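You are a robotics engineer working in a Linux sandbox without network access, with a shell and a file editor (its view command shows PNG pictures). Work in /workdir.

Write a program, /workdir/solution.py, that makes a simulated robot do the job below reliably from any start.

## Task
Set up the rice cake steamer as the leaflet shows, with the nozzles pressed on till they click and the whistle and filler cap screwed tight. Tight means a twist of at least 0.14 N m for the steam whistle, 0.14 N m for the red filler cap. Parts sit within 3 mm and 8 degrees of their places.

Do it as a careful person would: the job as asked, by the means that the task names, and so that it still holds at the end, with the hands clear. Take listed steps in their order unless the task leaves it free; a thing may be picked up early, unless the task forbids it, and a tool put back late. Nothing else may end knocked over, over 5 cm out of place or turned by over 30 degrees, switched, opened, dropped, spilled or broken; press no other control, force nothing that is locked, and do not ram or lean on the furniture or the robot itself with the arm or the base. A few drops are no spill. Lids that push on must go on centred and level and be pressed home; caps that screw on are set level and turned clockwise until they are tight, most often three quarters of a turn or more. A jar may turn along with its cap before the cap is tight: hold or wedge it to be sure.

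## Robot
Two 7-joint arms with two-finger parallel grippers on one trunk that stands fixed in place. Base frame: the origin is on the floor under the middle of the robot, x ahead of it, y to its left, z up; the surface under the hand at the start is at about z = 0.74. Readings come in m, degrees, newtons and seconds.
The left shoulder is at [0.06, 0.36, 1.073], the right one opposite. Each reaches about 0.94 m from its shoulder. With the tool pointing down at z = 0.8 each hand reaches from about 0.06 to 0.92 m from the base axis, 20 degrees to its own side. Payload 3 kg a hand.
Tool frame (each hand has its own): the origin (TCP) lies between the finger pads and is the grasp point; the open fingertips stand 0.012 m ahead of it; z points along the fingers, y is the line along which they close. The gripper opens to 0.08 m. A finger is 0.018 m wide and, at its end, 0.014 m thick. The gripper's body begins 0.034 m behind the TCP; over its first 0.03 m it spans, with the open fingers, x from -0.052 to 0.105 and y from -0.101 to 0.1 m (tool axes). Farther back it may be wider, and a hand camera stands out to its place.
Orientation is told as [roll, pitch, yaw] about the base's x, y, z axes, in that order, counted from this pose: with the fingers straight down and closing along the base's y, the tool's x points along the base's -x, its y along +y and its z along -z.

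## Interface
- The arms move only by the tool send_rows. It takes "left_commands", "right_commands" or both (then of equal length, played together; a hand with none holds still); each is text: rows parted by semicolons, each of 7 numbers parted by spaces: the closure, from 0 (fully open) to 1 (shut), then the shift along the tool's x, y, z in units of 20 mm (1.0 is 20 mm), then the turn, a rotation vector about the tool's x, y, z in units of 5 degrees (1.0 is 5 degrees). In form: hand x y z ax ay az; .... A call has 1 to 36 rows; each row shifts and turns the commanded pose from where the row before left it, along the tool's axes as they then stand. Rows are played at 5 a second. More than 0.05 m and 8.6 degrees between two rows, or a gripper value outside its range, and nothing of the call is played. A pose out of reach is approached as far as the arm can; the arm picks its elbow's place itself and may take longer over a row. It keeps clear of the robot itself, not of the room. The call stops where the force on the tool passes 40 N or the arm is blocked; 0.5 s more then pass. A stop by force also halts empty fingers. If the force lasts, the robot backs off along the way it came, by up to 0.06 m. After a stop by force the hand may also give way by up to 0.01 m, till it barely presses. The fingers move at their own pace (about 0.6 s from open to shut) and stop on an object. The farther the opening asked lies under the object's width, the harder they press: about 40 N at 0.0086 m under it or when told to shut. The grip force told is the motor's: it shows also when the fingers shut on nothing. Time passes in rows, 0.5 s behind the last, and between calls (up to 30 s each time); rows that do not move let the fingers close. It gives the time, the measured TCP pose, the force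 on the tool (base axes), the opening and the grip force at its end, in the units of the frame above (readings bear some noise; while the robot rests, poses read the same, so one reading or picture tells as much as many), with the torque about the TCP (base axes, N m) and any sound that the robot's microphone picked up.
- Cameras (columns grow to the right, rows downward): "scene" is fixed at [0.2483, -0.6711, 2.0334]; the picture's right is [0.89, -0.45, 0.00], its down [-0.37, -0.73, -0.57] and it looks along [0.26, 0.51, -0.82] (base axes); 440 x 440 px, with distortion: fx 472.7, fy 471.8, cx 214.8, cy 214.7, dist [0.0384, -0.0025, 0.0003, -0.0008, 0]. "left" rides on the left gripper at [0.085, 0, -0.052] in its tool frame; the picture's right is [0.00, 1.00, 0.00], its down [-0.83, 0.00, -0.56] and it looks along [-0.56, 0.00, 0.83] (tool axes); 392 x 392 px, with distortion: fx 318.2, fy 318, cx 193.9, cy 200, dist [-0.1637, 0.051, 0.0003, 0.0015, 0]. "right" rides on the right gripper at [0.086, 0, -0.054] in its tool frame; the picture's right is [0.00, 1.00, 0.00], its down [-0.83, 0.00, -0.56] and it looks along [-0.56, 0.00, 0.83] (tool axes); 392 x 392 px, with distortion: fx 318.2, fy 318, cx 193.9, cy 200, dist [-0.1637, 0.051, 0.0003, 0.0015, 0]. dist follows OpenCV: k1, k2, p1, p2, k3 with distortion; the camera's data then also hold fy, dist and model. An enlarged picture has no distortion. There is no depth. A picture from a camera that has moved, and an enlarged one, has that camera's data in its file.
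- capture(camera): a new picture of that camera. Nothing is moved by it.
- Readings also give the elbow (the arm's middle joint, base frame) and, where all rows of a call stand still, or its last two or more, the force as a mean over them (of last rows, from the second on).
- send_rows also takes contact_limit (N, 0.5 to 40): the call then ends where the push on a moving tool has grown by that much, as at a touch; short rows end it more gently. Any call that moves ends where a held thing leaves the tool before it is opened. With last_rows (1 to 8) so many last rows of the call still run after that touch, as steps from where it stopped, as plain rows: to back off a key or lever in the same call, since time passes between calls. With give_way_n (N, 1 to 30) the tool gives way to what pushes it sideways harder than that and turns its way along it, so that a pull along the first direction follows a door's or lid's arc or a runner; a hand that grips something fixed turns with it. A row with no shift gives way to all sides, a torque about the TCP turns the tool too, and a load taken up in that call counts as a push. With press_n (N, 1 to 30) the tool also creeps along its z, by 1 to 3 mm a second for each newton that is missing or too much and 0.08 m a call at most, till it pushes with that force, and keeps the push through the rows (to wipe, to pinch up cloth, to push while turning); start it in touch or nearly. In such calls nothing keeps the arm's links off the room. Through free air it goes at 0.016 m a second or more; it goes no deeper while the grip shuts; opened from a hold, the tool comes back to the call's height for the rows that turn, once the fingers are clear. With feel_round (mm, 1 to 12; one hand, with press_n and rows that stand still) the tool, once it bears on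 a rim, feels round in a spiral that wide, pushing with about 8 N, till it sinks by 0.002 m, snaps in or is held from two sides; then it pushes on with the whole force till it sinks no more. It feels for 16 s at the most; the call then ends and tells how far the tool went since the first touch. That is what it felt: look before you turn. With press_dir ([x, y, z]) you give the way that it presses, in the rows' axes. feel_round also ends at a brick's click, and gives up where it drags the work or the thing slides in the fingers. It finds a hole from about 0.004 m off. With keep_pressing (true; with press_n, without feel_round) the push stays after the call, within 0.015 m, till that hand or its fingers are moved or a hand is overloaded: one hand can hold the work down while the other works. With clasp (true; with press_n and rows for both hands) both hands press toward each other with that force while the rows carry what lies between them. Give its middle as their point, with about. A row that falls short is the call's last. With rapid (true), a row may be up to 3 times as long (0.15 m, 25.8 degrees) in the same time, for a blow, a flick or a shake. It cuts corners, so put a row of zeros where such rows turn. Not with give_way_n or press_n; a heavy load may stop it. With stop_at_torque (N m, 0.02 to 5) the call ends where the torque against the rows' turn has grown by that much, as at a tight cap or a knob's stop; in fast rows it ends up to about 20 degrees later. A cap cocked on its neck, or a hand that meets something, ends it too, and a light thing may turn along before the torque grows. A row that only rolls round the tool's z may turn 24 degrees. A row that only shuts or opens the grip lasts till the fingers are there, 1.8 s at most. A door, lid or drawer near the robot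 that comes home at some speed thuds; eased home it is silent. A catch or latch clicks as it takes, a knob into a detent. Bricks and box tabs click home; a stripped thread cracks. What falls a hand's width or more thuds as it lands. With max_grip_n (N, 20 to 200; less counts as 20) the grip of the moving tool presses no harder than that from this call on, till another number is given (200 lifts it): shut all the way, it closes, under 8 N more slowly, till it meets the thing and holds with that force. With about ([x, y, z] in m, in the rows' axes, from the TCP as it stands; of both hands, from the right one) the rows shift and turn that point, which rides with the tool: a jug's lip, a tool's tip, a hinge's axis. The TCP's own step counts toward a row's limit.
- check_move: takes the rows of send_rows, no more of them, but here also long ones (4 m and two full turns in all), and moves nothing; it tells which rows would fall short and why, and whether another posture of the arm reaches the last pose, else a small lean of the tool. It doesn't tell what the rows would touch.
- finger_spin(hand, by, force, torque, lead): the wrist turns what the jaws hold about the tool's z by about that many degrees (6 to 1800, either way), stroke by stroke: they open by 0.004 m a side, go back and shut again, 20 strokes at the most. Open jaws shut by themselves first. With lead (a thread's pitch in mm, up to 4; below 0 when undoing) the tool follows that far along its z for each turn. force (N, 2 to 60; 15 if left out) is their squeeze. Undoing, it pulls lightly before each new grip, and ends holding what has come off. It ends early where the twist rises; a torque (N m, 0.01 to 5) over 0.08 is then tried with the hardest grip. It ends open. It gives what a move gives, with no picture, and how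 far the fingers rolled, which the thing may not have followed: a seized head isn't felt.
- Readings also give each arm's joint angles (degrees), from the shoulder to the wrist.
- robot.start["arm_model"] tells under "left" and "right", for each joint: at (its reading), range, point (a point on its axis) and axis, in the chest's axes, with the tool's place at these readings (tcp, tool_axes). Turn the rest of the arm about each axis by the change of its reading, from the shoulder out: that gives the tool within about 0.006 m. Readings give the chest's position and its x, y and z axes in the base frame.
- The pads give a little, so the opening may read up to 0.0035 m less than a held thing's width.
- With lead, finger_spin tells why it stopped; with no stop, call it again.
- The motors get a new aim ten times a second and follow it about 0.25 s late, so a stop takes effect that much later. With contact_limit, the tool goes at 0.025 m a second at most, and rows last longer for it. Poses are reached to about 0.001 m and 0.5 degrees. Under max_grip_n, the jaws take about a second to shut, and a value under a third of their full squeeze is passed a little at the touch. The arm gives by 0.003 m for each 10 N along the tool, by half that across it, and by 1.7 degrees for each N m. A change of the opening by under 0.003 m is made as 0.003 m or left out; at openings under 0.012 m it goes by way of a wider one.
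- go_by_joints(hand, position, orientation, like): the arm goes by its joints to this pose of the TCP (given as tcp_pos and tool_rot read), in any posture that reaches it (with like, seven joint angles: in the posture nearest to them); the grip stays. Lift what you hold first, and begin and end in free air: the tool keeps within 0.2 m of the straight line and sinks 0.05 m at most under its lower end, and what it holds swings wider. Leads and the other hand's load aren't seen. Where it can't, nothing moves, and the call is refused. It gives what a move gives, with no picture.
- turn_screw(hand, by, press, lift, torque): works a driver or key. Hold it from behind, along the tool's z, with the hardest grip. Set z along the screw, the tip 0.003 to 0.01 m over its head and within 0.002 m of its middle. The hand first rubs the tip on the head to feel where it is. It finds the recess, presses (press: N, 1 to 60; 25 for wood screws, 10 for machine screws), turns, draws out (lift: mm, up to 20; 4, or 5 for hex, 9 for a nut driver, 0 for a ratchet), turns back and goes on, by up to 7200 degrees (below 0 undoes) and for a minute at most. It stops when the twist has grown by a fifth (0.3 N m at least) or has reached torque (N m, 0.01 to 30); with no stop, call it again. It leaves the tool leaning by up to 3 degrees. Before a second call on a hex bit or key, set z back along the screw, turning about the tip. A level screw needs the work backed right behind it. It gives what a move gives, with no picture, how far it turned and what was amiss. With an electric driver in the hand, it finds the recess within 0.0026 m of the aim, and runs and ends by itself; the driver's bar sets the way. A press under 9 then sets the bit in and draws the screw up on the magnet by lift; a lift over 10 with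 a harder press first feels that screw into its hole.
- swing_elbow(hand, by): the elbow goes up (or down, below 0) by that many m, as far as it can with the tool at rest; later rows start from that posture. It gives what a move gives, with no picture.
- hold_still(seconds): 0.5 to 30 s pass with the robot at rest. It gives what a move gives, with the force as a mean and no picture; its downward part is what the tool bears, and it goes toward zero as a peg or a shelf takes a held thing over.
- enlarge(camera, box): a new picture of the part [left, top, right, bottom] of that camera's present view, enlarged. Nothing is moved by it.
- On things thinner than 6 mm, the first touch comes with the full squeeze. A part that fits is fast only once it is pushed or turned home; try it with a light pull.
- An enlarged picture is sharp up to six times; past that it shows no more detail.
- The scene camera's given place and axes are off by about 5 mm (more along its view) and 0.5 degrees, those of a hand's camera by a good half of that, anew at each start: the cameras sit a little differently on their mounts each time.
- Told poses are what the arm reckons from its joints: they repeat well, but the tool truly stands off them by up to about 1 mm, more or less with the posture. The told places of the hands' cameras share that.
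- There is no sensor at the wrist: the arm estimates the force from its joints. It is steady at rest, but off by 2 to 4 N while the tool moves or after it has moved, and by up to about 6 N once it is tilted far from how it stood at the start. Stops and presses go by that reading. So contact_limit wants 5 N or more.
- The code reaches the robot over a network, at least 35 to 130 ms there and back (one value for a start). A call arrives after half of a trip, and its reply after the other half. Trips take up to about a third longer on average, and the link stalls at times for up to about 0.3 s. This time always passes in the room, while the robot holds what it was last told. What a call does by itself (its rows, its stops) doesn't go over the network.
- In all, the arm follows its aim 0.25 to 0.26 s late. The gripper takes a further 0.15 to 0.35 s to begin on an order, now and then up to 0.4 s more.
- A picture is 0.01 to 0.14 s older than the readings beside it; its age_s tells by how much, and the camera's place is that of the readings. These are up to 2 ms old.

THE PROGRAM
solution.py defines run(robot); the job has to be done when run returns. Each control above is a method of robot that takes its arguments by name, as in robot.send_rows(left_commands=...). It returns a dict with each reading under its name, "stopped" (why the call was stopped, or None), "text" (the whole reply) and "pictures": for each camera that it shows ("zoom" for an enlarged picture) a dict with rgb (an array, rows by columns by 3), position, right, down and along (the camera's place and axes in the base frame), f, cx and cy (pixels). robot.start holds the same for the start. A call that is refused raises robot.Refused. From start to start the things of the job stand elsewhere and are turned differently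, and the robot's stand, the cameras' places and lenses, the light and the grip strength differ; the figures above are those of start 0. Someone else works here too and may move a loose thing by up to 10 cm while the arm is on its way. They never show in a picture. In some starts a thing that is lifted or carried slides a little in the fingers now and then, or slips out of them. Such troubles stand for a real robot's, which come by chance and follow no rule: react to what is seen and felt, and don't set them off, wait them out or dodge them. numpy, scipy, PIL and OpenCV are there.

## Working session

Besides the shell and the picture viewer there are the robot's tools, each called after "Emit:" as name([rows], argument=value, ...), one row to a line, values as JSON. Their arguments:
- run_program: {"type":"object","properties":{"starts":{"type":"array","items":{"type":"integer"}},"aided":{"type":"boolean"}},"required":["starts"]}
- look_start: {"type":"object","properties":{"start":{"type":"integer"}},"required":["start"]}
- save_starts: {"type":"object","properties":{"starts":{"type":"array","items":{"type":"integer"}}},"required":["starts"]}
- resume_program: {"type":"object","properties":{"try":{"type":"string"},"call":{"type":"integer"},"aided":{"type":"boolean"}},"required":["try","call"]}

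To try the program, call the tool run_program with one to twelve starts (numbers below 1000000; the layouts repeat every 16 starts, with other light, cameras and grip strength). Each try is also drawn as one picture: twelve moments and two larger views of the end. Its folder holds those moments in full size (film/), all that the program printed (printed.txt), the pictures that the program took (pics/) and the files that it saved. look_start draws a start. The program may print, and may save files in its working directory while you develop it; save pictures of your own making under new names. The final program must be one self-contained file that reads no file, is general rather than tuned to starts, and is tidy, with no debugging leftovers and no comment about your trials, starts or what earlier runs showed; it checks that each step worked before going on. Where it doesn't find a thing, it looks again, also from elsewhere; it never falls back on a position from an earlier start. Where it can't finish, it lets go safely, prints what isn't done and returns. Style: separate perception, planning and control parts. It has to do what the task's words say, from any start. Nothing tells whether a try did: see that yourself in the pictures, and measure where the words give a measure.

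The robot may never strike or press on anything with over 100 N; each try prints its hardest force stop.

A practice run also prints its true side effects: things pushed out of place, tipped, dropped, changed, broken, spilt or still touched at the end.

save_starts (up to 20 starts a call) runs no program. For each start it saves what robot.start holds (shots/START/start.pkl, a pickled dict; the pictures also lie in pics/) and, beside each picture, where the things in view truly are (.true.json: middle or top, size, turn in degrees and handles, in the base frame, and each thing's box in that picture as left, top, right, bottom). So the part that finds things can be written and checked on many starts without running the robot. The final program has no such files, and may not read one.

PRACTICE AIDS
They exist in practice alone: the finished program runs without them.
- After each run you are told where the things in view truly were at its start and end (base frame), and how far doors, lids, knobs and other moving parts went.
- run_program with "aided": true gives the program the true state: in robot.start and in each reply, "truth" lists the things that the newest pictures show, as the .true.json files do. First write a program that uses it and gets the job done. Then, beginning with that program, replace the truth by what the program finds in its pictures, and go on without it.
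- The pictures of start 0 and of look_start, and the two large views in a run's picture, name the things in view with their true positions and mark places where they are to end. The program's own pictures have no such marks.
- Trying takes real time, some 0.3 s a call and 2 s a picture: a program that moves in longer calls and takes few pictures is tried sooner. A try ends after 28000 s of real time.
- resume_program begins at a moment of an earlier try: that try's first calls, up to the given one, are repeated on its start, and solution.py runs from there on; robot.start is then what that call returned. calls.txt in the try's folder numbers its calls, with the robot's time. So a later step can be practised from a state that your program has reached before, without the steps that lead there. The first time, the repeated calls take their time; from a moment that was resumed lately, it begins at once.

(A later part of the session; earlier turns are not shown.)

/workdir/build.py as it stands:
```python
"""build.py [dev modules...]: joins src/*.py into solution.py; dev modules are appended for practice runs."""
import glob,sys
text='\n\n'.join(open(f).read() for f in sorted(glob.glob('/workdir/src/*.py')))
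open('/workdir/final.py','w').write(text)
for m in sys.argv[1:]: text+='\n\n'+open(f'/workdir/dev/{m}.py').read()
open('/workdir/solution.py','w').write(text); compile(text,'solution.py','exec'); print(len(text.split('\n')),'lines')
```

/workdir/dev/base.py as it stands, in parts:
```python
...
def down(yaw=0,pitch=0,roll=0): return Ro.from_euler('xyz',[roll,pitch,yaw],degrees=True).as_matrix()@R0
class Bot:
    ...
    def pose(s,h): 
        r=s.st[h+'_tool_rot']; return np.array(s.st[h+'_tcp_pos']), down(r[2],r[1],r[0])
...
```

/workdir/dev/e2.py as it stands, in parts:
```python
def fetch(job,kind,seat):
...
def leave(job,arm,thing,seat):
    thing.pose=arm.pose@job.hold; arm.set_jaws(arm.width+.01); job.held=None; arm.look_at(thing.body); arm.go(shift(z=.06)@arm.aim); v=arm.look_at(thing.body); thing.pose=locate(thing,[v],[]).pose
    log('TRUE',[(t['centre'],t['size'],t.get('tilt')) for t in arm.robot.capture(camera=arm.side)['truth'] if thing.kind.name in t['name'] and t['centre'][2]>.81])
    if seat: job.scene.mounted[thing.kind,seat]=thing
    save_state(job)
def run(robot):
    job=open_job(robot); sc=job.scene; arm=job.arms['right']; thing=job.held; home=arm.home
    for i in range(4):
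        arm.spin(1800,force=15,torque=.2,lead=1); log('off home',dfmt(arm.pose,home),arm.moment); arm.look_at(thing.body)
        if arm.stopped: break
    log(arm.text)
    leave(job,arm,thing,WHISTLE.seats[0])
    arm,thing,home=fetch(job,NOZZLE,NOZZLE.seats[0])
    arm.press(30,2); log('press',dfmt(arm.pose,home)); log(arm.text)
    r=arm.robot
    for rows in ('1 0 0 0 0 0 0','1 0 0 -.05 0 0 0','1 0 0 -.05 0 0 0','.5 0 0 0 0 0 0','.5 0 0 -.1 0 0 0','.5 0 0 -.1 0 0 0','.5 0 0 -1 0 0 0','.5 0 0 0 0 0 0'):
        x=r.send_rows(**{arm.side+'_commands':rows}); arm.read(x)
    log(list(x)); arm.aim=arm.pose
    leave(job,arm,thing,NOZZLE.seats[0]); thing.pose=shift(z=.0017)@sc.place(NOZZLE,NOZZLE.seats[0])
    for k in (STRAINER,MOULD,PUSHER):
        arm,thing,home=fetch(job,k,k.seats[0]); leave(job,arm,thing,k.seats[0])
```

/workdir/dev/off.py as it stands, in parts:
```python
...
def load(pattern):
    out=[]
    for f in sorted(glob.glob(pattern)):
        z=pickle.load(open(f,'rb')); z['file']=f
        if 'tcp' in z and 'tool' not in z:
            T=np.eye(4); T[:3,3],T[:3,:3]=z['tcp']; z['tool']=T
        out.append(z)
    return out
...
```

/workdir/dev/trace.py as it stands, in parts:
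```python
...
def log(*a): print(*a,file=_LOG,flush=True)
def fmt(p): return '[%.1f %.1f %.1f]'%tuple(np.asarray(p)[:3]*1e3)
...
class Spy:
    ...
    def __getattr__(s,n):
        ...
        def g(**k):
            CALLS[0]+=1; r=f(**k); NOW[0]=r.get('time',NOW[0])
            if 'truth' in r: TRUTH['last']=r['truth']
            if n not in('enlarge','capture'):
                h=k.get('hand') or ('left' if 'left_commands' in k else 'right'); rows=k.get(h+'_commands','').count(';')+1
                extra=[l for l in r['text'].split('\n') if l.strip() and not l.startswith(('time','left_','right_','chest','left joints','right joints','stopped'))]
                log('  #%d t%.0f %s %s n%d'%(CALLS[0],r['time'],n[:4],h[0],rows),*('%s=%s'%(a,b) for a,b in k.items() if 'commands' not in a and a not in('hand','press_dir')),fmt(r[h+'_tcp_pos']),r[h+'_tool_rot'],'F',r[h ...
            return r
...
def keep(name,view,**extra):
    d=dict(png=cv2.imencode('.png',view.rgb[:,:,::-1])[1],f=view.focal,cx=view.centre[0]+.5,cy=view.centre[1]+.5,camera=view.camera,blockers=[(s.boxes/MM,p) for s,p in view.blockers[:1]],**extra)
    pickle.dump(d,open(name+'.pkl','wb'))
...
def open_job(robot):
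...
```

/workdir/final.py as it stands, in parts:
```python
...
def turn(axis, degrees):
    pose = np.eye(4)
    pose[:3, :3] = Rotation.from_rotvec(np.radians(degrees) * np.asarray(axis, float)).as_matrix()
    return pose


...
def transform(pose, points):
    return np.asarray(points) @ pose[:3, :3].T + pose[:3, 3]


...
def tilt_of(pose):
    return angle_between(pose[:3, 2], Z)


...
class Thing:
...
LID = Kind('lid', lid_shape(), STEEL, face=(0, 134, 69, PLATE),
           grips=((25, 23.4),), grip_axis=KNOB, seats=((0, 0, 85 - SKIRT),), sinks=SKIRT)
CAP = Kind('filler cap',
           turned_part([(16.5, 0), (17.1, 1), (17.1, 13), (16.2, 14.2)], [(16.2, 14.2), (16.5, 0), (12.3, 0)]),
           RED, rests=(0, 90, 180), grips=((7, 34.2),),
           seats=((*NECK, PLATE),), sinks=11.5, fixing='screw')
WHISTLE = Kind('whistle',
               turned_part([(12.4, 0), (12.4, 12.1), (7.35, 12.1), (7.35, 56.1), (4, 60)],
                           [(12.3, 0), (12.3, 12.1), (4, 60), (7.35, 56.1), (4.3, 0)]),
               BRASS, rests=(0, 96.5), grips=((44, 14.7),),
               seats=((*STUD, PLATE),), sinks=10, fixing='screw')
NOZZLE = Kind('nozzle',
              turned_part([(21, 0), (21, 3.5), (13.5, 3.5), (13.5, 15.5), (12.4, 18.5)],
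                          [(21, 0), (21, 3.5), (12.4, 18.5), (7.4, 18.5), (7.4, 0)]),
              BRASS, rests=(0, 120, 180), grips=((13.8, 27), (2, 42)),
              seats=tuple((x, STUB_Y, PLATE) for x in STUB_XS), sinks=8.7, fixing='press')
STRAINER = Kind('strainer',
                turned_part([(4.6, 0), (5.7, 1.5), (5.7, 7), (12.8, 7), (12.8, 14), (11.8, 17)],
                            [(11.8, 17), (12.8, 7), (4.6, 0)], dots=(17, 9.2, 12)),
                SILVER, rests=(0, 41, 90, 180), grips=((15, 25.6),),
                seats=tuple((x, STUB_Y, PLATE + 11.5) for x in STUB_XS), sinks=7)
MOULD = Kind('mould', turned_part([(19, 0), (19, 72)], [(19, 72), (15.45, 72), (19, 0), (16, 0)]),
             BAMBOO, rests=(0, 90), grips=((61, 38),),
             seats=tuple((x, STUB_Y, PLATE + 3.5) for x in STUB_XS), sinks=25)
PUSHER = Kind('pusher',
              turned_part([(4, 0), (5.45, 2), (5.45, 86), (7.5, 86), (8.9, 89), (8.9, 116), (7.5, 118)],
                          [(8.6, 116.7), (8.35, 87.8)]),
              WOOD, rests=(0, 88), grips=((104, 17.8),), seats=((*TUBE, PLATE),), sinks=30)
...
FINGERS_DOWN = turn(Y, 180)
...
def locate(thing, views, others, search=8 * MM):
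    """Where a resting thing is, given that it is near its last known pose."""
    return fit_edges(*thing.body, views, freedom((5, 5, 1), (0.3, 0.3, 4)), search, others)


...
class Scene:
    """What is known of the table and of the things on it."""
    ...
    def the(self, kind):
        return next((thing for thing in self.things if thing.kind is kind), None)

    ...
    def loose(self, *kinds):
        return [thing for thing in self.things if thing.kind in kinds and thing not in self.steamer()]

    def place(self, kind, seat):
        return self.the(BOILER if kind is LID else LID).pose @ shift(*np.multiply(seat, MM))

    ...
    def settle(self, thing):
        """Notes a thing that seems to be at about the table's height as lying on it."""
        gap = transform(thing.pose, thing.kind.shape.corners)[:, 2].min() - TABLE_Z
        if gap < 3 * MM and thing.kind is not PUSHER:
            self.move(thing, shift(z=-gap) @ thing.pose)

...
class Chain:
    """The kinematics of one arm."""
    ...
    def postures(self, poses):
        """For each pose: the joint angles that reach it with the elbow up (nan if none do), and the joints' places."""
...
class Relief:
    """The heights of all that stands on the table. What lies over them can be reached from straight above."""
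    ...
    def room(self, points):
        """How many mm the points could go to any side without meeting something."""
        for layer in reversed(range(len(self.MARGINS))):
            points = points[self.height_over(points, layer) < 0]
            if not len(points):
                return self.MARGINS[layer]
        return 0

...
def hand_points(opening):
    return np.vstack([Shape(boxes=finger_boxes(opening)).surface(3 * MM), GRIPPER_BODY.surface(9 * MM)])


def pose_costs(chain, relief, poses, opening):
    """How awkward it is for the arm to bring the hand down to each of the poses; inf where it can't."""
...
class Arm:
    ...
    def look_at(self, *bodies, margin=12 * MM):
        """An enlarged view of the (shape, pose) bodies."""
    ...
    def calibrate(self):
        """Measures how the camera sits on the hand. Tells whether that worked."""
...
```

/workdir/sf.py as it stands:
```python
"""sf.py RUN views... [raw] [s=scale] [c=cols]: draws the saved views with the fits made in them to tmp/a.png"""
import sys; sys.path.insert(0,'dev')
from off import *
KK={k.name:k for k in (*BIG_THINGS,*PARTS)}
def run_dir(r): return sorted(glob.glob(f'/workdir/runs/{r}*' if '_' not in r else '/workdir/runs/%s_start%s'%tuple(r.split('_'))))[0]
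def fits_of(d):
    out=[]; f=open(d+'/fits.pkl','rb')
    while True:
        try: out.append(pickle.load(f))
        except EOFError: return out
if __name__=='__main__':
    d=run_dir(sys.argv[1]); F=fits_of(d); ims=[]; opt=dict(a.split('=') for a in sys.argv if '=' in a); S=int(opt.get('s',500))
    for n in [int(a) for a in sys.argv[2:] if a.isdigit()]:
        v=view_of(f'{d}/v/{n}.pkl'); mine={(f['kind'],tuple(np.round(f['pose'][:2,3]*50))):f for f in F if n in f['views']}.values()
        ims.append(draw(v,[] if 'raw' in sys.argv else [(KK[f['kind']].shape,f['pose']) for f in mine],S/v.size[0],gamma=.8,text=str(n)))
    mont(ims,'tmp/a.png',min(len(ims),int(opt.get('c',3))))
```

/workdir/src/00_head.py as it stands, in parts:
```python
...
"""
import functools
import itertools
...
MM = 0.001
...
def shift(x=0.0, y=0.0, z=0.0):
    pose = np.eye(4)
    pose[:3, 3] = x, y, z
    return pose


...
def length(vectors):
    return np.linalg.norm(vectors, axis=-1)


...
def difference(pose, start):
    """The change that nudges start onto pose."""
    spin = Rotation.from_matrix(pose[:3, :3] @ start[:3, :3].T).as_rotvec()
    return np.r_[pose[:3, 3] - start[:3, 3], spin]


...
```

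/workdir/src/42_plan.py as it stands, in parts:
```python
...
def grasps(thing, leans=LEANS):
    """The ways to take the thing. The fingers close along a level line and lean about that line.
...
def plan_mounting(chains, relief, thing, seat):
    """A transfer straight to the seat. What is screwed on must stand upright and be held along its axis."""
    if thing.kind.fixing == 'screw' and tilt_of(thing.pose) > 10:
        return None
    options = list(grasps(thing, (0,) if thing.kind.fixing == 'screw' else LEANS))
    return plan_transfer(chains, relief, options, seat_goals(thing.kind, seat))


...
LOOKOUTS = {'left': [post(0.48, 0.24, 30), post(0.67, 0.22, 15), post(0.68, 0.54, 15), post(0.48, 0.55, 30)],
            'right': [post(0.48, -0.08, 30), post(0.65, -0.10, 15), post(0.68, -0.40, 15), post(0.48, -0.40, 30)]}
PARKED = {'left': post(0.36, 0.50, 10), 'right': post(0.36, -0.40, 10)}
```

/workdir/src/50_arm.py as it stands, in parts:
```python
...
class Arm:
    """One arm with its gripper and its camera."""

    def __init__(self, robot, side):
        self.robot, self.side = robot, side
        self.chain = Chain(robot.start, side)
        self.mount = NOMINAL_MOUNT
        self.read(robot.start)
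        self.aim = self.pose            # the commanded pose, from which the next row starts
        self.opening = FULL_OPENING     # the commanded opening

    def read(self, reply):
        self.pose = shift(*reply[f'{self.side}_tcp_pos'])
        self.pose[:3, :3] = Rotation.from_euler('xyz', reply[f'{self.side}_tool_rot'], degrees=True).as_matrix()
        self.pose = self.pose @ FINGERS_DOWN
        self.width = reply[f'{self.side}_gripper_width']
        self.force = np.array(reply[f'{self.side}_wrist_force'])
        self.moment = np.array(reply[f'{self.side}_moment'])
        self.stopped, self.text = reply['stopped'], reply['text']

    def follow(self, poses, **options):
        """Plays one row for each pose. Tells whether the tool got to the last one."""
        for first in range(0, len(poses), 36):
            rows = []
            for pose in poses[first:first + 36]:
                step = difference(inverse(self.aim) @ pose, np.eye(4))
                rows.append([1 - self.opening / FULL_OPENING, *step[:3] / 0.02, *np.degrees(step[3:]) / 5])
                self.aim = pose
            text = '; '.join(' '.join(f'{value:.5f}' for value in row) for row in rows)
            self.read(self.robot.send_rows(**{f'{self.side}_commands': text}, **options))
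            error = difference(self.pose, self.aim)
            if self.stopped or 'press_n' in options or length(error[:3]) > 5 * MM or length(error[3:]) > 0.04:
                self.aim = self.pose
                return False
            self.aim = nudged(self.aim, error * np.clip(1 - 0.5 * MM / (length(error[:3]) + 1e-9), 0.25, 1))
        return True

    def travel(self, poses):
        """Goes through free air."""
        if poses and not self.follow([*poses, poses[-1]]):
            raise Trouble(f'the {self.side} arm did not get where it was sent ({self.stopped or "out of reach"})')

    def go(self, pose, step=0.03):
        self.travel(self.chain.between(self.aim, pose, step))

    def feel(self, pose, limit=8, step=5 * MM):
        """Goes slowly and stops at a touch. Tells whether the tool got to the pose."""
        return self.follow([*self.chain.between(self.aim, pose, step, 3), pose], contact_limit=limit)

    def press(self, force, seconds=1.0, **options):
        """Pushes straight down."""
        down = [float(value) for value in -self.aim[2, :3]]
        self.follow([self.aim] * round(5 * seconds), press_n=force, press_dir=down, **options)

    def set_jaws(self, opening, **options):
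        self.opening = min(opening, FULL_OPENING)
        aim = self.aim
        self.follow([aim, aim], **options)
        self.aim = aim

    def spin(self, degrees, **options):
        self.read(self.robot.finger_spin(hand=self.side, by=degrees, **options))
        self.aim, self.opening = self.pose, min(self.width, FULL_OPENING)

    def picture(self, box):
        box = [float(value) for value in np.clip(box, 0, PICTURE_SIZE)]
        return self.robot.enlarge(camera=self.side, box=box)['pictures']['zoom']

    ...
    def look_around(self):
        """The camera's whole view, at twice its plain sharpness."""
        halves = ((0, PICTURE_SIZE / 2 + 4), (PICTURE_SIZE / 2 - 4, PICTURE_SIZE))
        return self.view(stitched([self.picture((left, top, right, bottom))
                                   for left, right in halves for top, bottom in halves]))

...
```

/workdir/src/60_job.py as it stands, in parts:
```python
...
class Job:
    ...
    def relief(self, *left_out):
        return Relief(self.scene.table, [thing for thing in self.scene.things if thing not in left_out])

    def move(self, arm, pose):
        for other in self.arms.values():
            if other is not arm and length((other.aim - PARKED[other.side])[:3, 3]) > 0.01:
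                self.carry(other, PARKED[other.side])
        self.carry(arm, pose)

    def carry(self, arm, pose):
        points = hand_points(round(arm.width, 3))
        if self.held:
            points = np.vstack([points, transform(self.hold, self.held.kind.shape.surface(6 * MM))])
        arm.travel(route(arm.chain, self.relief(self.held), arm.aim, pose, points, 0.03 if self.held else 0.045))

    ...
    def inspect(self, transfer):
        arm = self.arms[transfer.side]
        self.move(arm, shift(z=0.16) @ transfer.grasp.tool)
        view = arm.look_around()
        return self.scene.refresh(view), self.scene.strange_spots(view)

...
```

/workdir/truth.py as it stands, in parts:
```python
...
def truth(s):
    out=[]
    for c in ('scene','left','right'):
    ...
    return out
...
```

```bash
cd /workdir && tail -1 runs/012_start16/log.txt
cat > t12.py <<'EOF'
from sf import *
d=run_dir('012'); st=pickle.load(open(d+'/v/start.pkl','rb')); c=Chain(st,'left'); print(c.low,c.high); print(Chain(st,'right').low,Chain(st,'right').high); print(c.points,c.axes,c.zero)
for r in ('010','011','012'):
  for f in sorted(glob.glob(run_dir(r)+'/v/state_*.pkl'),key=lambda f:int(f.split('_')[-1][:-4])):
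    a=pickle.load(open(f,'rb'))['arms']['left']; print(f[-8:],[l for l in a['text'].split('\n') if 'left_joint' in l][0][18:],c.postures(a['pose'][None])[0].round())
EOF
python3 t12.py
```

```text
  #213 t384 send l n13 [511.1 -93.5 918.9] [-0.3, 0.0, -85.2] F [0.5, 0.0, 0.9] w49.8/0  left hand out of reach, approached as far as the arm can: row 11 (row 11: joint 1 at its end (1 is at the shoulder); short by 0.01 m and 3.0 degrees)
[-164.  -99. -164.    6. -164.  -33. -209.] [164.  99. 164. 174. 164. 179. 119.]
[-164.  -99. -164.    6. -164.  -33. -209.] [164.  99. 164. 174. 164. 179. 119.]
[[ 0.06   0.36   1.073]
 [ 0.06   0.36   1.073]
 [-0.025  0.369  1.377]
 [ 0.053  0.353  1.399]
 [ 0.426  0.279  1.303]
 [ 0.426  0.279  1.303]
 [ 0.513  0.263  1.196]] [[ 0.     0.    -1.   ]
 [ 0.107  0.994  0.   ]
 [ 0.269 -0.029 -0.963]
 [ 0.199  0.98   0.026]
 [-0.881  0.167  0.443]
 [ 0.186  0.983  0.   ]
 [-0.     0.     1.   ]] [  6.14 -15.72   5.52 131.95   1.67  63.7   10.72]
e_50.pkl  [-14.0, -35.8, -6.7, 136.3, -7.1, 88.6, -18.5] [[-24. -36.   1. 136.  -3.  88. -23.]]
e_84.pkl  [3.2, 15.3, 18.9, 134.3, -10.7, 32.0, -151.5] [[  23.   14.   -0.  134.   -1.   31. -158.]]
e_96.pkl  [0.9, 0.0, 22.3, 130.3, -0.7, 49.9, -158.4] [[  23.   -0.   -0.  130.   -1.   50. -158.]]
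_115.pkl  [-40.8, -36.9, 14.0, 136.2, 3.4, 88.4, -30.5] [[-23. -36.   1. 136.  -3.  88. -23.]]
_116.pkl  [-40.8, -36.9, 14.0, 136.2, 3.4, 88.4, -30.5] [[-23. -36.   1. 136.  -3.  88. -23.]]
_120.pkl  [-40.8, -36.9, 14.0, 136.2, 3.4, 88.4, -30.5] [[-23. -36.   1. 136.  -3.  88. -23.]]
_143.pkl  [73.8, 30.7, -5.0, 124.9, -72.3, 74.1, -25.3] [[ 88.  32. -19. 125. -67.  68. -27.]]
_166.pkl  [31.0, -48.2, -37.8, 134.1, -26.5, 97.8, 4.9] [[-23. -35.   1. 136.  -4.  89. -23.]]
_167.pkl  [31.0, -48.2, -37.8, 134.1, -26.5, 97.8, 4.9] [[-23. -35.   1. 136.  -4.  89. -23.]]
_173.pkl  [31.0, -48.2, -37.8, 134.1, -26.5, 97.8, 4.9] [[-23. -35.   1. 136.  -4.  89. -23.]]
_196.pkl  [140.5, -44.2, -122.5, 115.8, -50.2, 49.2, -0.1] [[ 15.  25.   0. 119.   1.  35. -32.]]
_197.pkl  [140.8, -44.7, -122.9, 115.8, -50.8, 48.9, 0.2] [[ 15.  26.   0. 119.   1.  35. -32.]]
_176.pkl  [31.0, -48.2, -37.8, 134.1, -26.5, 97.8, 4.9] [[-23. -35.   1. 136.  -4.  89. -23.]]
_196.pkl  [132.2, -58.6, -109.6, 113.7, -65.5, 62.3, -113.1] [[  15.   25.   -0.  119.   -0.   37. -152.]]
_197.pkl  [132.3, -58.9, -110.0, 113.7, -66.0, 61.9, -112.9] [[  15.   26.   -0.  119.   -0.   36. -152.]]
_212.pkl  [128.7, -55.0, -102.6, 113.5, -60.1, 67.3, -115.1] [[  15.   18.   -0.  118.   -0.   44. -152.]]
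```

```bash
cd /workdir && python3 - <<'EOF'
p='src/50_arm.py'; s=open(p).read()
s=s.replace('''    """One arm with its gripper and its camera."""
''','''    """One arm with its gripper and its camera."""
    GIVE = 0.4 * MM     # how far the tool stays behind its aim for each newton that it pushes with
''')
s=s.replace("""        self.moment = np.array(reply[f'{self.side}_moment'])
        self.stopped, self.text = reply['stopped'], reply['text']
""","""        self.angles = np.array(reply[f'{self.side}_joint angles'])
        self.text = reply['text']
        self.stopped = reply['stopped'] or ('out of reach' if 'out of reach' in self.text else None)
""")
s=s.replace("""            error = difference(self.pose, self.aim)
            if self.stopped or 'press_n' in options or length(error[:3]) > 5 * MM or length(error[3:]) > 0.04:
                self.aim = self.pose
                return False
""","""            if self.stopped:
                self.aim = self.pose
                return False
            error = difference(self.pose, self.aim)
""")
s=s.replace("""({self.stopped or "out of reach"})""","({self.stopped})")
s=s.replace('''        """Pushes straight down."""
''','''        """Pushes straight down, and eases off again."""
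''').replace("""press_dir=down, **options)
""","""press_dir=down, **options)
        text = self.text
        self.aim = shift(z=-self.GIVE * max(self.force[2], 0)) @ self.pose
        self.follow([self.pose] * 2)
        return text

    def straighten(self):
        \"\"\"Brings the elbow back up, from where long moves let it wander.\"\"\"
        like = self.chain.postures(self.aim[None])[0][0]
        if np.isfinite(like).all():
            orientation = Rotation.from_matrix((self.aim @ FINGERS_DOWN)[:3, :3]).as_euler('xyz', degrees=True)
            with contextlib.suppress(self.robot.Refused):
                self.read(self.robot.go_by_joints(hand=self.side, position=self.aim[:3, 3].tolist(),
                                                  orientation=orientation.tolist(), like=like.tolist()))
""")
open(p,'w').write(s)
p='src/00_head.py'; s=open(p).read(); open(p,'w').write(s.replace('import functools','import contextlib\nimport functools'))
p='src/60_job.py'; s=open(p).read()
s=s.replace("""        view = arm.look_around()
        return self.scene.refresh""","""        arm.straighten()
        view = arm.look_around()
        return self.scene.refresh""").replace("""                self.carry(other, PARKED[other.side])
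""","""                self.carry(other, PARKED[other.side])
                other.straighten()
""")
open(p,'w').write(s)
p='dev/trace.py'; s=open(p).read()
s=s.replace("a not in('hand','press_dir'))","a not in('hand','press_dir','position','orientation','like'))").replace(" if r['stopped'] else '',*extra)"," if r['stopped'] else '',*extra,*(('from',J.get(h),'to',np.int32(r[h+'_joint angles']),fmt(k['position'])) if 'like' in k else ())); J[h]=np.int32(r[h+'_joint angles'])").replace("NOW=[0]","NOW=[0]; J={}")
s=s.replace("            CALLS[0]+=1; r=f(**k); NOW","            try: r=f(**k)\n            except s.Refused as e: log('  REFUSED',n,e); raise\n            CALLS[0]+=1; NOW")
open(p,'w').write(s)
p='dev/e2.py'; s=open(p).read()
s=s[:s.index('def run')]+'''def run(robot):
    job=open_job(robot); sc=job.scene; arm=job.arms['left']
    sc.mounted[NOZZLE,NOZZLE.seats[0]].pose=shift(z=.001)@sc.place(NOZZLE,NOZZLE.seats[0])
    arm.go(shift(z=.15)@arm.aim); arm.straighten(); job.arms['right'].straighten()
    for k in (CAP,WHISTLE):
        t=sc.the(k); tr=plan_mounting(job.chains,job.relief(t),t,sc.place(k,k.seats[0])); arm=job.arms[tr.side]; tool=tr.grasp.tool.copy(); tool[:3,3]=sc.place(k,k.seats[0])[:3,3]+(0,0,.016 if k is CAP else .049)
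        job.move(arm,shift(z=.05)@tool); arm.set_jaws(tr.grasp.opening); arm.feel(tool)
        for q in (.2,.3,.45,.7,1.0):
            arm.spin(90,force=15,torque=q,lead=.1)
            if 'heard' in arm.text or not arm.stopped: break
        arm.go(shift(z=.05)@arm.aim)
    for k in (STRAINER,MOULD,PUSHER):
        arm,thing,home=fetch(job,k,k.seats[0]); leave(job,arm,thing,k.seats[0])
'''
open(p,'w').write(s)
EOF
echo 012_start16 212 > tmp/resume.txt; python3 build.py trace e2
```

```text
1503 lines
```

Emit:
resume_program(try="012_start16", call=212, aided=true)

```text
start 16: the program ran to its end; ended at 578 s after 102 calls; force stops 0; side effects: none; picture: runs/013_start16/film.png
truly, at the start (base frame, m): steamer boiler middle [0.535, 0.176, 0.782], turned -2.0 degrees; steamer lid middle [0.755, 0.415, 0.76], turned -90.0 degrees; cake strainer middle [0.495, -0.131, 0.748], turned -65.0 degrees; bamboo mould middle [0.811, -0.265, 0.776], turned -147.0 degrees; cake strainer middle [0.592, -0.286, 0.748], turned 9.0 degrees; bamboo mould middle [0.456, -0.299, 0.776], turned -53.0 degrees; cake strainer middle [0.591, 0.013, 0.748], turned -149.0 degrees; bamboo mould middle [0.442, -0.379, 0.776], turned -153.0 degrees; cake strainer middle [0.59, -0.338, 0.748], turned 70.0 degrees; bamboo mould middle [0.743, -0.235, 0.776], turned -5.0 degrees; cake pusher middle [0.653, -0.283, 0.803], turned -93.0 degrees; steam nozzle middle [0.572, 0.414, 0.749], turned -160.0 degrees; steam nozzle middle [0.783, 0.63, 0.749], turned 122.0 degrees; steam nozzle middle [0.641, 0.516, 0.749], turned 113.0 degrees; steam nozzle middle [0.499, 0.581, 0.749], turned -122.0 degrees; steam whistle middle [0.75, -0.132, 0.75], turned 114.0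 degrees
truly, at the end (base frame, m): steamer boiler middle [0.535, 0.176, 0.782], turned -2.0 degrees; steamer lid middle [0.535, 0.177, 0.837], turned 178.0 degrees; bamboo mould middle [0.811, -0.265, 0.776], turned -147.0 degrees; bamboo mould middle [0.627, 0.205, 0.868], turned -42.0 degrees; bamboo mould middle [0.442, -0.379, 0.776], turned -153.0 degrees; cake pusher middle [0.425, 0.144, 0.887], turned -2.0 degrees; steam nozzle middle [0.572, 0.414, 0.749], turned -160.0 degrees; steam nozzle middle [0.783, 0.63, 0.749], turned 122.0 degrees; steam nozzle middle [0.626, 0.205, 0.837], turned -68.0 degrees; steam nozzle middle [0.499, 0.581, 0.749], turned -122.0 degrees; steam whistle middle [0.479, 0.145, 0.858], turned 0.0 degrees; red filler cap middle [0.624, 0.141, 0.835], turned -42.0 degrees
```

```bash
cd /workdir && cut -c1-250 runs/013_start16/log.txt | grep -v ' send .*/[0-9]* $'
```

```text
  #214 t385 go_b l n1 [628.2 205.0 1068.5] [-0.4, -0.1, -167.0] F [-0.2, 0.6, 2.4] w49.8/0  from [ 123  -47  -88  106  -48   80 -120] to [  19    7   -3  109    0   63 -151] [628.2 205.0 1068.2]
  #215 t386 go_b r n1 [360.6 -399.9 1170.1] [-0.1, 9.8, 0.3] F [0.0, 1.7, 3.2] w35.0/0  from None to [ -6 -40   0 139  -1  90  -7] [360.5 -400.1 1170.3]
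  #219 t409 fing l n1 by=90 force=15 torque=0.2 lead=0.1 [625.0 140.3 843.5] [0.3, 0.2, 24.8] F [0.2, -0.1, 1.1] w49.4/0 STOP:the twist at the wrist rose to the torque asked for fingers rolled: 1.0 strokes: 2
  #220 t424 fing l n1 by=90 force=15 torque=0.3 lead=0.1 [625.6 139.8 843.6] [0.0, 0.0, 2.3] F [-0.6, 1.7, 1.7] w49.8/0 STOP:the twist at the wrist rose to the torque asked for fingers rolled: 13.0 strokes: 2
  #221 t434 fing l n1 by=90 force=15 torque=0.45 lead=0.1 [623.9 136.2 843.6] [0.0, 0.2, -87.2] F [-0.5, 1.6, 2.2] w48.6/0  fingers rolled: 90.0 strokes: 2
  #224 t439 go_b l n1 [361.1 502.2 1169.2] [0.0, 10.2, -0.1] F [0.7, 1.3, 0.6] w48.6/0  from [-20 -35  -1 135  -4  88 -21] to [-22 -34   0 135  -4  88 -22] [360.6 501.6 1169.5]
  #228 t467 fing r n1 by=90 force=15 torque=0.2 lead=0.1 [479.3 141.6 876.9] [0.0, -0.1, 96.1] F [0.2, 0.3, 2.0] w25.1/0  fingers rolled: 90.0 strokes: 3
  #231 t475 go_b r n1 [359.8 -399.4 1170.2] [-0.3, 9.8, 0.0] F [0.9, 0.6, 1.2] w25.1/0  from [  0 -40  -5 139  -4  91  -3] to [ -6 -40   0 139  -1  90  -6] [359.7 -399.7 1170.1]
  #233 t480 go_b l n1 [494.7 -131.0 919.2] [-0.1, 0.1, -75.0] F [-0.9, 0.2, 1.0] w48.6/0  from [ 20  32  31 101 -21  52 -13] to [ 47  28   1 102   0  49 -26] [494.8 -130.6 918.9]
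gone [] strange []
    locate strainer [2] s1.00 n120 [0.5 0.0 -0.4](0.1 0.0 0.0)
    locate strainer [2, 3] s0.99 n250 [-0.1 0.0 0.0](0.2 0.1 0.0)
    locate_held strainer [4] s0.99 n96 [-0.1 0.1 -0.1](0.0 0.4 0.0)
    locate_held strainer [5] s0.97 n98 [0.1 -0.0 -0.0](-0.0 0.1 0.0)
    locate nozzle [5] s1.00 n244 [-0.7 0.5 -0.2](-0.2 0.1 0.2)
  at 15 [-0.3 0.4 21.9](-0.0 0.2 -0.0)
  at 3 [-0.1 0.5 9.5](-0.0 0.2 -0.0)
STATE 251 over strainer cpu 5
  #252 t501 send l n5 contact_limit=6 [626.5 205.9 859.4] [0.1, 0.0, 43.2] F [-0.4, 0.1, 1.0] w24.3/39 STOP:row 4: touch
TOUCH off home [0.2 -0.2 2.6](-0.0 0.2 -0.0)
STATE 252  cpu 5
    locate_held strainer [6] s1.00 n90 [0.1 0.0 -0.1](-0.0 0.0 0.0)
    locate strainer [8] s0.98 n120 [-0.8 -0.5 -1.4](-0.0 0.0 -0.0)
TRUE [([0.626, 0.205, 0.848], [0.026, 0.026, 0.017], 0)]
STATE 258  cpu 5
  #260 t512 go_b l n1 [455.6 -299.7 964.5] [-0.1, 0.4, -148.5] F [-0.1, 0.8, 1.9] w34.2/0  from [ 50  49  14  61 -11  70 -84] to [ 58  48   1  60  -1  70 -88] [456.4 -299.4 964.5]
gone [] strange []
    locate mould [10] s0.99 n332 [-0.7 -0.4 -0.1](-0.1 0.3 -0.6)
    locate mould [10, 11] s0.97 n686 [0.0 -0.1 0.0](-0.0 0.0 2.8)
    locate_held mould [12] s0.98 n330 [0.0 -0.0 0.2](0.2 0.3 0.0)
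    locate_held mould [13] s0.98 n331 [-0.1 -0.0 0.1](0.0 0.0 -0.0)
    locate nozzle [13] s0.87 n112 [-0.6 -0.0 -1.1](-0.0 -0.1 0.0)
  at 15 [0.1 -0.5 39.9](-0.2 -0.1 0.0)
  at 3 [-0.1 -0.3 27.8](-0.2 0.0 0.0)
STATE 278 over mould cpu 8
  #279 t538 send l n9 contact_limit=6 [626.7 205.2 896.6] [0.0, 0.0, 13.0] F [-0.4, 1.5, 1.7] w37.6/39 STOP:row 8: touch
TOUCH off home [0.4 -0.5 2.3](-0.1 0.1 -0.1)
STATE 279  cpu 8
    locate_held mould [14] s0.98 n330 [-0.0 0.1 -0.0](-0.1 0.0 -0.0)
    locate mould [16] s0.99 n332 [-0.2 -0.4 -0.1](0.1 -0.0 -5.2)
TRUE [([0.627, 0.205, 0.868], [0.038, 0.038, 0.072], 0)]
STATE 285  cpu 9
  #287 t546 go_b l n1 [360.4 499.5 1170.4] [0.3, 10.0, 0.1] F [-0.6, 0.3, 0.8] w47.9/0  from [ 32 -49 -38 133 -27  98   6] to [-22 -35   0 136  -4  88 -22] [360.1 499.7 1170.8]
  #289 t552 go_b r n1 [652.8 -285.6 1012.5] [0.1, 0.2, 146.6] F [0.2, 0.5, 0.6] w25.1/0  from [  14   11   -7  112    1   55 -140] to [   8   11    0  112    0   55 -139] [652.9 -284.9 1012.2]
gone [] strange [(array([ 75.94, 369.56]), np.float64(207.19697454563948))]
    locate pusher [18] s0.90 n144 [-0.5 -0.1 -0.6](-0.0 0.0 -0.1)
    locate pusher [18, 19] s0.81 n304 [0.1 0.3 -0.4](-0.1 -0.0 -0.0)
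    locate_held pusher [20] s0.77 n141 [0.2 0.1 0.1](-0.1 -0.3 -0.0)
    locate_held pusher [21] s0.76 n129 [0.1 0.0 0.1](-0.0 -0.6 0.0)
    locate lid [21] s0.89 n150 [-1.3 0.1 -0.1](0.1 -0.2 -0.2)
  at 15 [-0.1 0.0 44.6](-0.3 -0.1 0.0)
  at 3 [1.0 -0.5 32.6](-0.3 -0.1 -0.1)
STATE 307 over pusher cpu 10
  #308 t575 send r n10 contact_limit=6 [424.6 144.7 935.5] [-0.2, 0.6, -167.1] F [-0.5, 0.2, -0.2] w17.9/39 STOP:row 9: touch
TOUCH off home [0.4 -0.1 1.0](0.1 0.2 0.0)
STATE 308  cpu 10
    locate_held pusher [22] s0.78 n128 [-1.9 -0.0 -3.9](0.1 -9.2 0.0)
    locate pusher [24] s0.56 n121 [-1.8 -0.2 0.3](0.1 -0.3 -0.1)
TRUE [([0.425, 0.145, 0.887], [0.018, 0.018, 0.118], 0)]
STATE 314  cpu 11
```

```bash
cd /workdir && python3 sf.py 011 2 5 7 13 raw s=400 c=4 && grep -ho "gripper_force: [0-9.]*" -r runs/00*/printed.txt | sort | uniq -c | head; grep -h "cap" runs/007*/printed.txt | head -8
python3 - <<'EOF'
p='/workdir/dev/e2.py'; s=open(p).read()
s=s[:s.index('def run')]+'''def run(robot):
    job=open_job(robot); sc=job.scene; arm=job.arms['left']
    arm.go(shift(z=.15)@arm.aim); arm.straighten(); job.arms['right'].straighten()
    def twist(steps):
        out=[]
        for a in steps:
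            r=arm.robot.send_rows(**{arm.side+'_commands':'%.3f 0 0 0 0 0 %.3f;'%(1-arm.opening/.08,a/5)+'%.3f 0 0 0 0 0 0'%(1-arm.opening/.08)}); arm.read(r); arm.aim=arm.aim@turn(Z,a)
            out.append('%.1f:%.3f:%.1f'%(r[arm.side+'_tool_rot'][2],r[arm.side+'_moment'][2],arm.width*1e3))
        log('TWIST',*out)
    def true(k): log('TRUE',[(t['centre'],t['yaw']) for t in arm.robot.capture(camera=arm.side)['truth'] if k.name in t['name']])
    for k,h in ((WHISTLE,.049),(WHISTLE,.034),(CAP,.016)):
        t=sc.the(k); arm=job.arms['left']; tool=turn(Z,0)@FINGERS_DOWN; tool[:3,3]=sc.place(k,k.seats[0])[:3,3]+(0,0,h)
        job.move(arm,shift(z=.06)@tool); arm.set_jaws(k.grips[0][1]*MM+.009); t.pose=locate(Thing(k,sc.place(k,k.seats[0])),[arm.look_at(t.body)],[]).pose; tool[:2,3]=t.pose[:2,3]; arm.feel(tool); true(k)
        twist([-3,-3,3,3]); arm.set_jaws(0); twist([0]+[1]*4+[3]*10); true(k)
        if h!=.049: twist([-1]*6+[-3]*4); true(k); twist([3]*8); true(k)
        arm.set_jaws(arm.width+.01); twist([0]); arm.go(shift(z=.06)@arm.aim)
'''
open(p,'w').write(s)
EOF
python3 build.py trace e2
```

```text
      2 gripper_force: 0.0
      4 gripper_force: 0.1
1506 lines
```

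View /workdir/tmp/a.png

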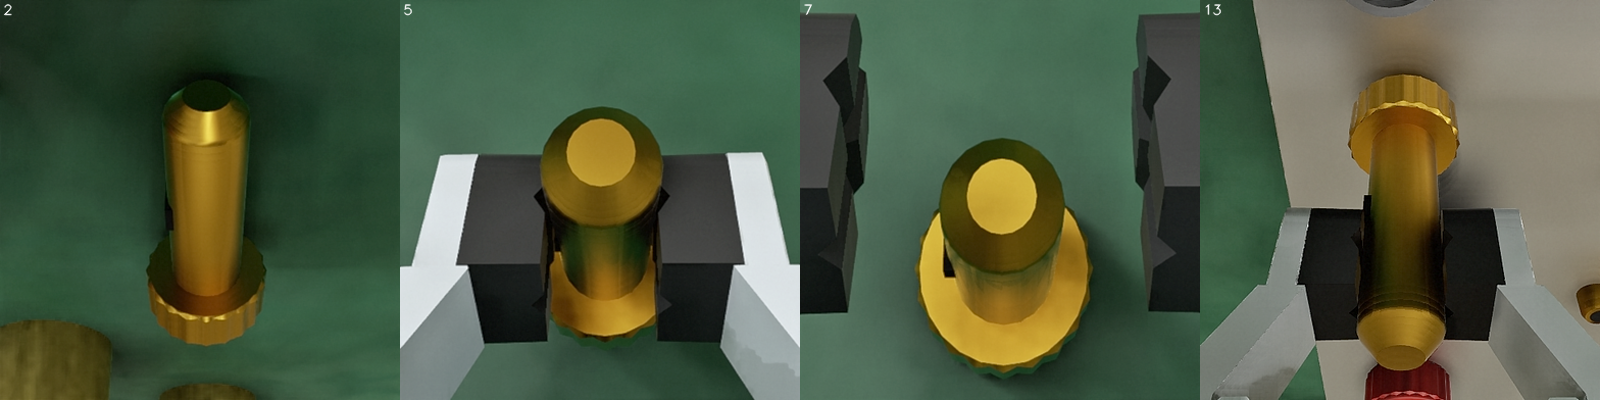

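Emit:
resume_program(try="012_start16", call=212, aided=true)

```text
start 16: the program ran to its end; ended at 513 s after 130 calls; force stops 0; side effects: none; picture: runs/014_start16/film.png
truly, at the start (base frame, m): steamer boiler middle [0.535, 0.176, 0.782], turned -2.0 degrees; steamer lid middle [0.755, 0.415, 0.76], turned -90.0 degrees; cake strainer middle [0.495, -0.131, 0.748], turned -65.0 degrees; bamboo mould middle [0.811, -0.265, 0.776], turned -147.0 degrees; cake strainer middle [0.592, -0.286, 0.748], turned 9.0 degrees; bamboo mould middle [0.456, -0.299, 0.776], turned -53.0 degrees; cake strainer middle [0.591, 0.013, 0.748], turned -149.0 degrees; bamboo mould middle [0.442, -0.379, 0.776], turned -153.0 degrees; cake strainer middle [0.59, -0.338, 0.748], turned 70.0 degrees; bamboo mould middle [0.743, -0.235, 0.776], turned -5.0 degrees; cake pusher middle [0.653, -0.283, 0.803], turned -93.0 degrees; steam nozzle middle [0.572, 0.414, 0.749], turned -160.0 degrees; steam nozzle middle [0.783, 0.63, 0.749], turned 122.0 degrees; steam nozzle middle [0.641, 0.516, 0.749], turned 113.0 degrees; steam nozzle middle [0.499, 0.581, 0.749], turned -122.0 degrees; steam whistle middle [0.75, -0.132, 0.75], turned 114.0 degrees
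truly, at the end (base frame, m): steamer boiler middle [0.535, 0.175, 0.782], turned -2.0 degrees; steamer lid middle [0.535, 0.175, 0.837], turned 177.0 degrees; cake strainer middle [0.495, -0.131, 0.748], turned -65.0 degrees; cake strainer middle [0.592, -0.286, 0.748], turned 9.0 degrees; bamboo mould middle [0.456, -0.299, 0.776], turned -53.0 degrees; cake strainer middle [0.591, 0.013, 0.748], turned -149.0 degrees; bamboo mould middle [0.442, -0.379, 0.776], turned -153.0 degrees; cake strainer middle [0.59, -0.338, 0.748], turned 70.0 degrees; cake pusher middle [0.653, -0.283, 0.803], turned -93.0 degrees; steam nozzle middle [0.572, 0.414, 0.749], turned -160.0 degrees; steam nozzle middle [0.783, 0.63, 0.749], turned 122.0 degrees; steam nozzle middle [0.626, 0.203, 0.837], turned -68.0 degrees; steam nozzle middle [0.499, 0.581, 0.749], turned -122.0 degrees; steam whistle middle [0.479, 0.144, 0.858], turned -2.0 degrees; red filler cap middle [0.624, 0.138, 0.835], turned -43.0 degrees; steamer leaflet middle [0.946, 0.056, 0.873], turned -89.0 degrees
```

```bash
cd /workdir && grep 'TWIST\|TRUE\|heard\|STOP' runs/014_start16/log.txt; grep -h -i "force\|width" runs/007*/printed.txt | head -8 | cut -c1-200; head -c 600 runs/007_start4/printed.txt
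```

```text
TRUE [([0.48, 0.143, 0.858], 1.0)]
TWIST 3.0:-0.040:23.9 6.2:0.040:23.9 3.0:0.020:23.9 -0.1:-0.020:23.9
TWIST -0.1:-0.010:14.8 -0.7:0.210:14.8 -1.5:0.220:14.8 -2.5:0.220:14.8 -3.5:0.300:14.8 -6.3:0.220:14.8 -9.6:0.090:14.8 -12.4:0.230:14.8 -15.2:0.300:14.8 -18.3:0.260:14.8 -21.4:0.220:14.8 -24.4:0.250:14.8 -27.7:0.220:14.8 -30.2:0.260:14.8 -33.1:0.280:14.8
TRUE [([0.479, 0.143, 0.858], -2.0)]
TWIST -34.1:-0.080:25.1
TRUE [([0.479, 0.143, 0.858], -2.0)]
TWIST 3.2:0.000:25.1 6.0:-0.010:25.1 3.3:0.010:25.1 0.2:0.030:25.1
TWIST 0.2:0.060:14.8 -0.2:0.350:14.8 -1.1:0.290:14.8 -2.0:0.310:14.8 -3.1:0.360:14.8 -6.4:0.340:14.8 -9.2:0.310:14.8 -12.1:0.360:14.8 -15.1:0.390:14.8 -18.0:0.350:14.8 -21.0:0.330:14.8 -24.5:0.130:14.8 -27.4:0.270:14.8 -30.1:0.310:14.8 -33.2:0.400:14.8
TRUE [([0.479, 0.143, 0.858], -2.0)]
TWIST -33.1:0.040:14.8 -32.4:-0.280:14.8 -31.2:-0.240:14.8 -30.1:-0.190:14.8 -29.4:-0.190:14.8 -28.4:-0.200:14.8 -25.3:-0.320:14.8 -22.3:-0.130:14.8 -19.2:-0.210:14.8 -16.2:-0.150:14.8
TRUE [([0.479, 0.142, 0.858], 14.0)]
TWIST -18.4:0.180:14.8 -21.5:0.190:14.8 -24.3:0.160:14.8 -27.5:0.230:14.8 -30.4:0.240:14.8 -33.3:0.380:14.8 -36.2:0.310:14.8 -39.1:0.250:14.8
TRUE [([0.479, 0.143, 0.858], -2.0)]
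TWIST -39.7:0.000:25.1
TRUE [([0.624, 0.139, 0.835], -40.0)]
TWIST 2.9:-0.040:42.9 6.1:0.000:42.9 3.0:0.010:42.9 0.1:-0.030:42.9
TWIST 0.3:0.070:31.5 -0.8:0.160:31.5 -1.4:0.160:31.5 -2.4:0.280:31.5 -2.6:0.690:31.9 -6.2:0.620:31.9 -9.1:0.510:31.9 -12.3:0.430:31.9 -15.4:0.460:31.9 -18.4:0.420:31.9 -21.3:0.380:31.9 -24.5:0.280:31.5 -27.2:0.370:31.5 -30.2:0.450:31.5 -32.9:0.550:31.5
TRUE [([0.624, 0.138, 0.835], -43.0)]
TWIST -32.9:0.010:31.5 -32.7:-0.320:31.5 -31.5:-0.220:31.5 -30.4:-0.230:31.5 -29.3:-0.210:31.5 -28.7:-0.230:31.5 -25.3:-0.180:31.5 -22.6:-0.150:31.5 -19.4:-0.110:31.5 -16.2:-0.130:31.5
TRUE [([0.624, 0.138, 0.836], -26.0)]
TWIST -18.9:0.130:31.5 -21.6:0.070:31.5 -24.8:0.170:31.5 -27.4:0.240:31.5 -30.6:0.160:31.5 -33.1:0.350:31.5 -35.9:0.610:31.9 -39.1:0.570:31.9
TRUE [([0.624, 0.138, 0.835], -43.0)]
TWIST -40.1:-0.040:42.2
 t 76.2 [0.754, -0.2008, 0.9189] [0.2, 23.0, 14.8] F [-0.7, 0.5, 1.8] M [0.02, -0.12, 0.09] w 0.08 0.1 None ['right hand out of reach, approached as far as the arm can: row 5 (row 5: the arm is stretched; short by 0.006 m and 2.0 degrees)']
real 130.75003242492676
```

```bash
cd /workdir
cat > t13.py <<'EOF'
from sf import *
def scene_of(s):
    st=pickle.load(open(f'data/{s}/start.pkl','rb')); chains={h:Chain(st,h) for h in('left','right')}
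    sc=Scene(); sc.table,things=pickle.load(open(f'data/{s}/found.pkl','rb')); sc.things=[Thing(KK[n],p) for n,p in things]
    for t in sc.things: sc.settle(t)
    return chains,sc
if __name__=='__main__':
  for s,k in ((18,STRAINER),(21,STRAINER),(23,STRAINER),(28,STRAINER),(28,CAP),(31,CAP),(30,WHISTLE),(26,WHISTLE),(26,NOZZLE)):
    chains,sc=scene_of(s); sc.the(LID).pose=sc.place(LID,LID.seats[0])
    for t in sc.loose(k):
        others=[o for o in sc.things if o is not t]; r=Relief(sc.table,others); G=list(grasps(t))
        def ok(r):
            out={}
            for h,c in chains.items():
                for o in {g.opening for g in G}:
                    A=[g for g in G if g.opening==o]
                    for g,x in zip(A,pose_costs(c,r,[g.tool for g in A],o)):
                        if x<99: l=round(np.degrees(np.arcsin(g.tool[2,0]))); out[l]=max(out.get(l,0),r.room(transform(g.tool,hand_points(o))))
            return dict(sorted(out.items()))
        a=ok(r)
        if a.get(0,0)<3 or k is WHISTLE:
            print(s,k.name,t.middle,'t%.0f'%tilt_of(t.pose),a,'| empty',list(ok(Relief(sc.table,[]))))
            for o in others:
                if length(o.middle-t.middle)<o.kind.shape.radius+.1:
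                    b=ok(Relief(sc.table,[x for x in others if x is not o]))
                    if b!=a: print('     w/o',o.kind.name,b)
EOF
python3 t13.py
```

```text
18 strainer [ 0.566 -0.229  0.748] t0 {} | empty [-26, -16, -8, 0, 8, 16, 26, 38, 46]
     w/o rack {-26: 4, -16: 1, -8: 1, 8: 2, 16: 4, 26: 4, 38: 2, 46: 2}
18 strainer [0.729 0.097 0.748] t0 {0: 1, 8: 4} | empty [-26, -16, -8, 0, 8, 16, 26, 38, 46]
     w/o leaflet {0: 1, 8: 4, 38: 1}
     w/o mould {-8: 7, 0: 12, 8: 7, 16: 4, 26: 7}
21 strainer [ 0.63  -0.244  0.748] t0 {-26: 7, -16: 1, 8: 2, 16: 1, 46: 4} | empty [-26, -16, -8, 0, 8, 16, 26, 38, 46]
     w/o rack {-26: 7, -16: 7, -8: 4, 8: 4, 16: 7, 26: 7, 38: 7, 46: 7}
     w/o pusher {-26: 7, -16: 7, -8: 12, 0: 12, 8: 12, 16: 7, 26: 7, 38: 4, 46: 4}
21 strainer [0.746 0.106 0.748] t0 {} | empty [-26, -16, -8, 0, 8, 16, 26, 38, 46]
     w/o leaflet {-16: 1}
     w/o lid {16: 7}
23 strainer [ 0.75  -0.057  0.748] t0 {} | empty [-26, -16, -8, 0, 8, 16, 26, 38, 46]
     w/o mould {-26: 12, -16: 4, -8: 4, 0: 2, 8: 2, 16: 2, 26: 12, 38: 7, 46: 12}
23 strainer [0.802 0.09  0.748] t0 {8: 7, 16: 12} | empty [-26, -16, -8, 0, 8, 16, 26, 38, 46]
     w/o leaflet {0: 12, 8: 12, 16: 12}
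28 strainer [ 0.897 -0.221  0.748] t0 {} | empty [-26, 26, 38, 46]
     w/o leaflet {-26: 2, 26: 2, 38: 2, 46: 7}
28 strainer [ 0.726 -0.248  0.753] t90 {} | empty [-26, -16, -8, 0, 8, 16, 26, 38, 46]
28 filler cap [ 0.916 -0.254  0.747] t0 {} | empty [-26, 26, 38, 46]
     w/o leaflet {-26: 1, 26: 1}
31 filler cap [ 0.884 -0.162  0.747] t0 {} | empty [-26, 26, 38, 46]
     w/o leaflet {-26: 1, 26: 7}
     w/o mould {46: 7}
30 whistle [0.788 0.172 0.75 ] t96 {} | empty [-26, -16, -8, 0, 8, 16, 26, 38, 46]
26 whistle [ 0.881 -0.276  0.75 ] t96 {-26: 1} | empty [-26, -16, 16, 26, 38]
     w/o leaflet {-26: 2, -16: 2}
     w/o mould {-26: 12, -16: 4, 38: 7}
26 nozzle [0.793 0.095 0.749] t0 {0: 1} | empty [-26, -16, -8, 0, 8, 16, 26, 38, 46]
     w/o leaflet {-8: 1, 0: 7}
     w/o lid {0: 1, 8: 1}
```

```bash
cd /workdir && cat > dev/e3.py <<'EOF'
def run(robot):
    job=open_job(robot); L,R=job.arms['left'],job.arms['right']
    L.go(LOOKOUTS['left'][0]); L.calibrate()
    R.go(shift(.6,-.2,.95)@FINGERS_DOWN); R.straighten()
    L.go(shift(.6,.3,1.0)@turn(Z,90)@turn(Y,56)@FINGERS_DOWN@turn(Z,180)); 
    for yaw in (0,90,180,135):
        R.go(shift(.6,-.2,.95)@turn(Z,yaw)@FINGERS_DOWN); v=L.look_around(); keep('v/h%d'%yaw,v,other=R.pose,angles=R.angles)
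    log([t for t in robot.capture(camera='right')['truth'] if 'leaf' in t['name']])
EOF
python3 build.py trace e3; python3 - <<'EOF'
import pickle
for s in (16,28):
  print([t for t in pickle.load(open(f'/workdir/data/{s}/truth.pkl','rb')) if 'leaf' in t['name']][0])
EOF
```

```text
1482 linesTraceback (most recent call last):
  File "<stdin>", line 3, in <module>
IndexError: list index out of range
```

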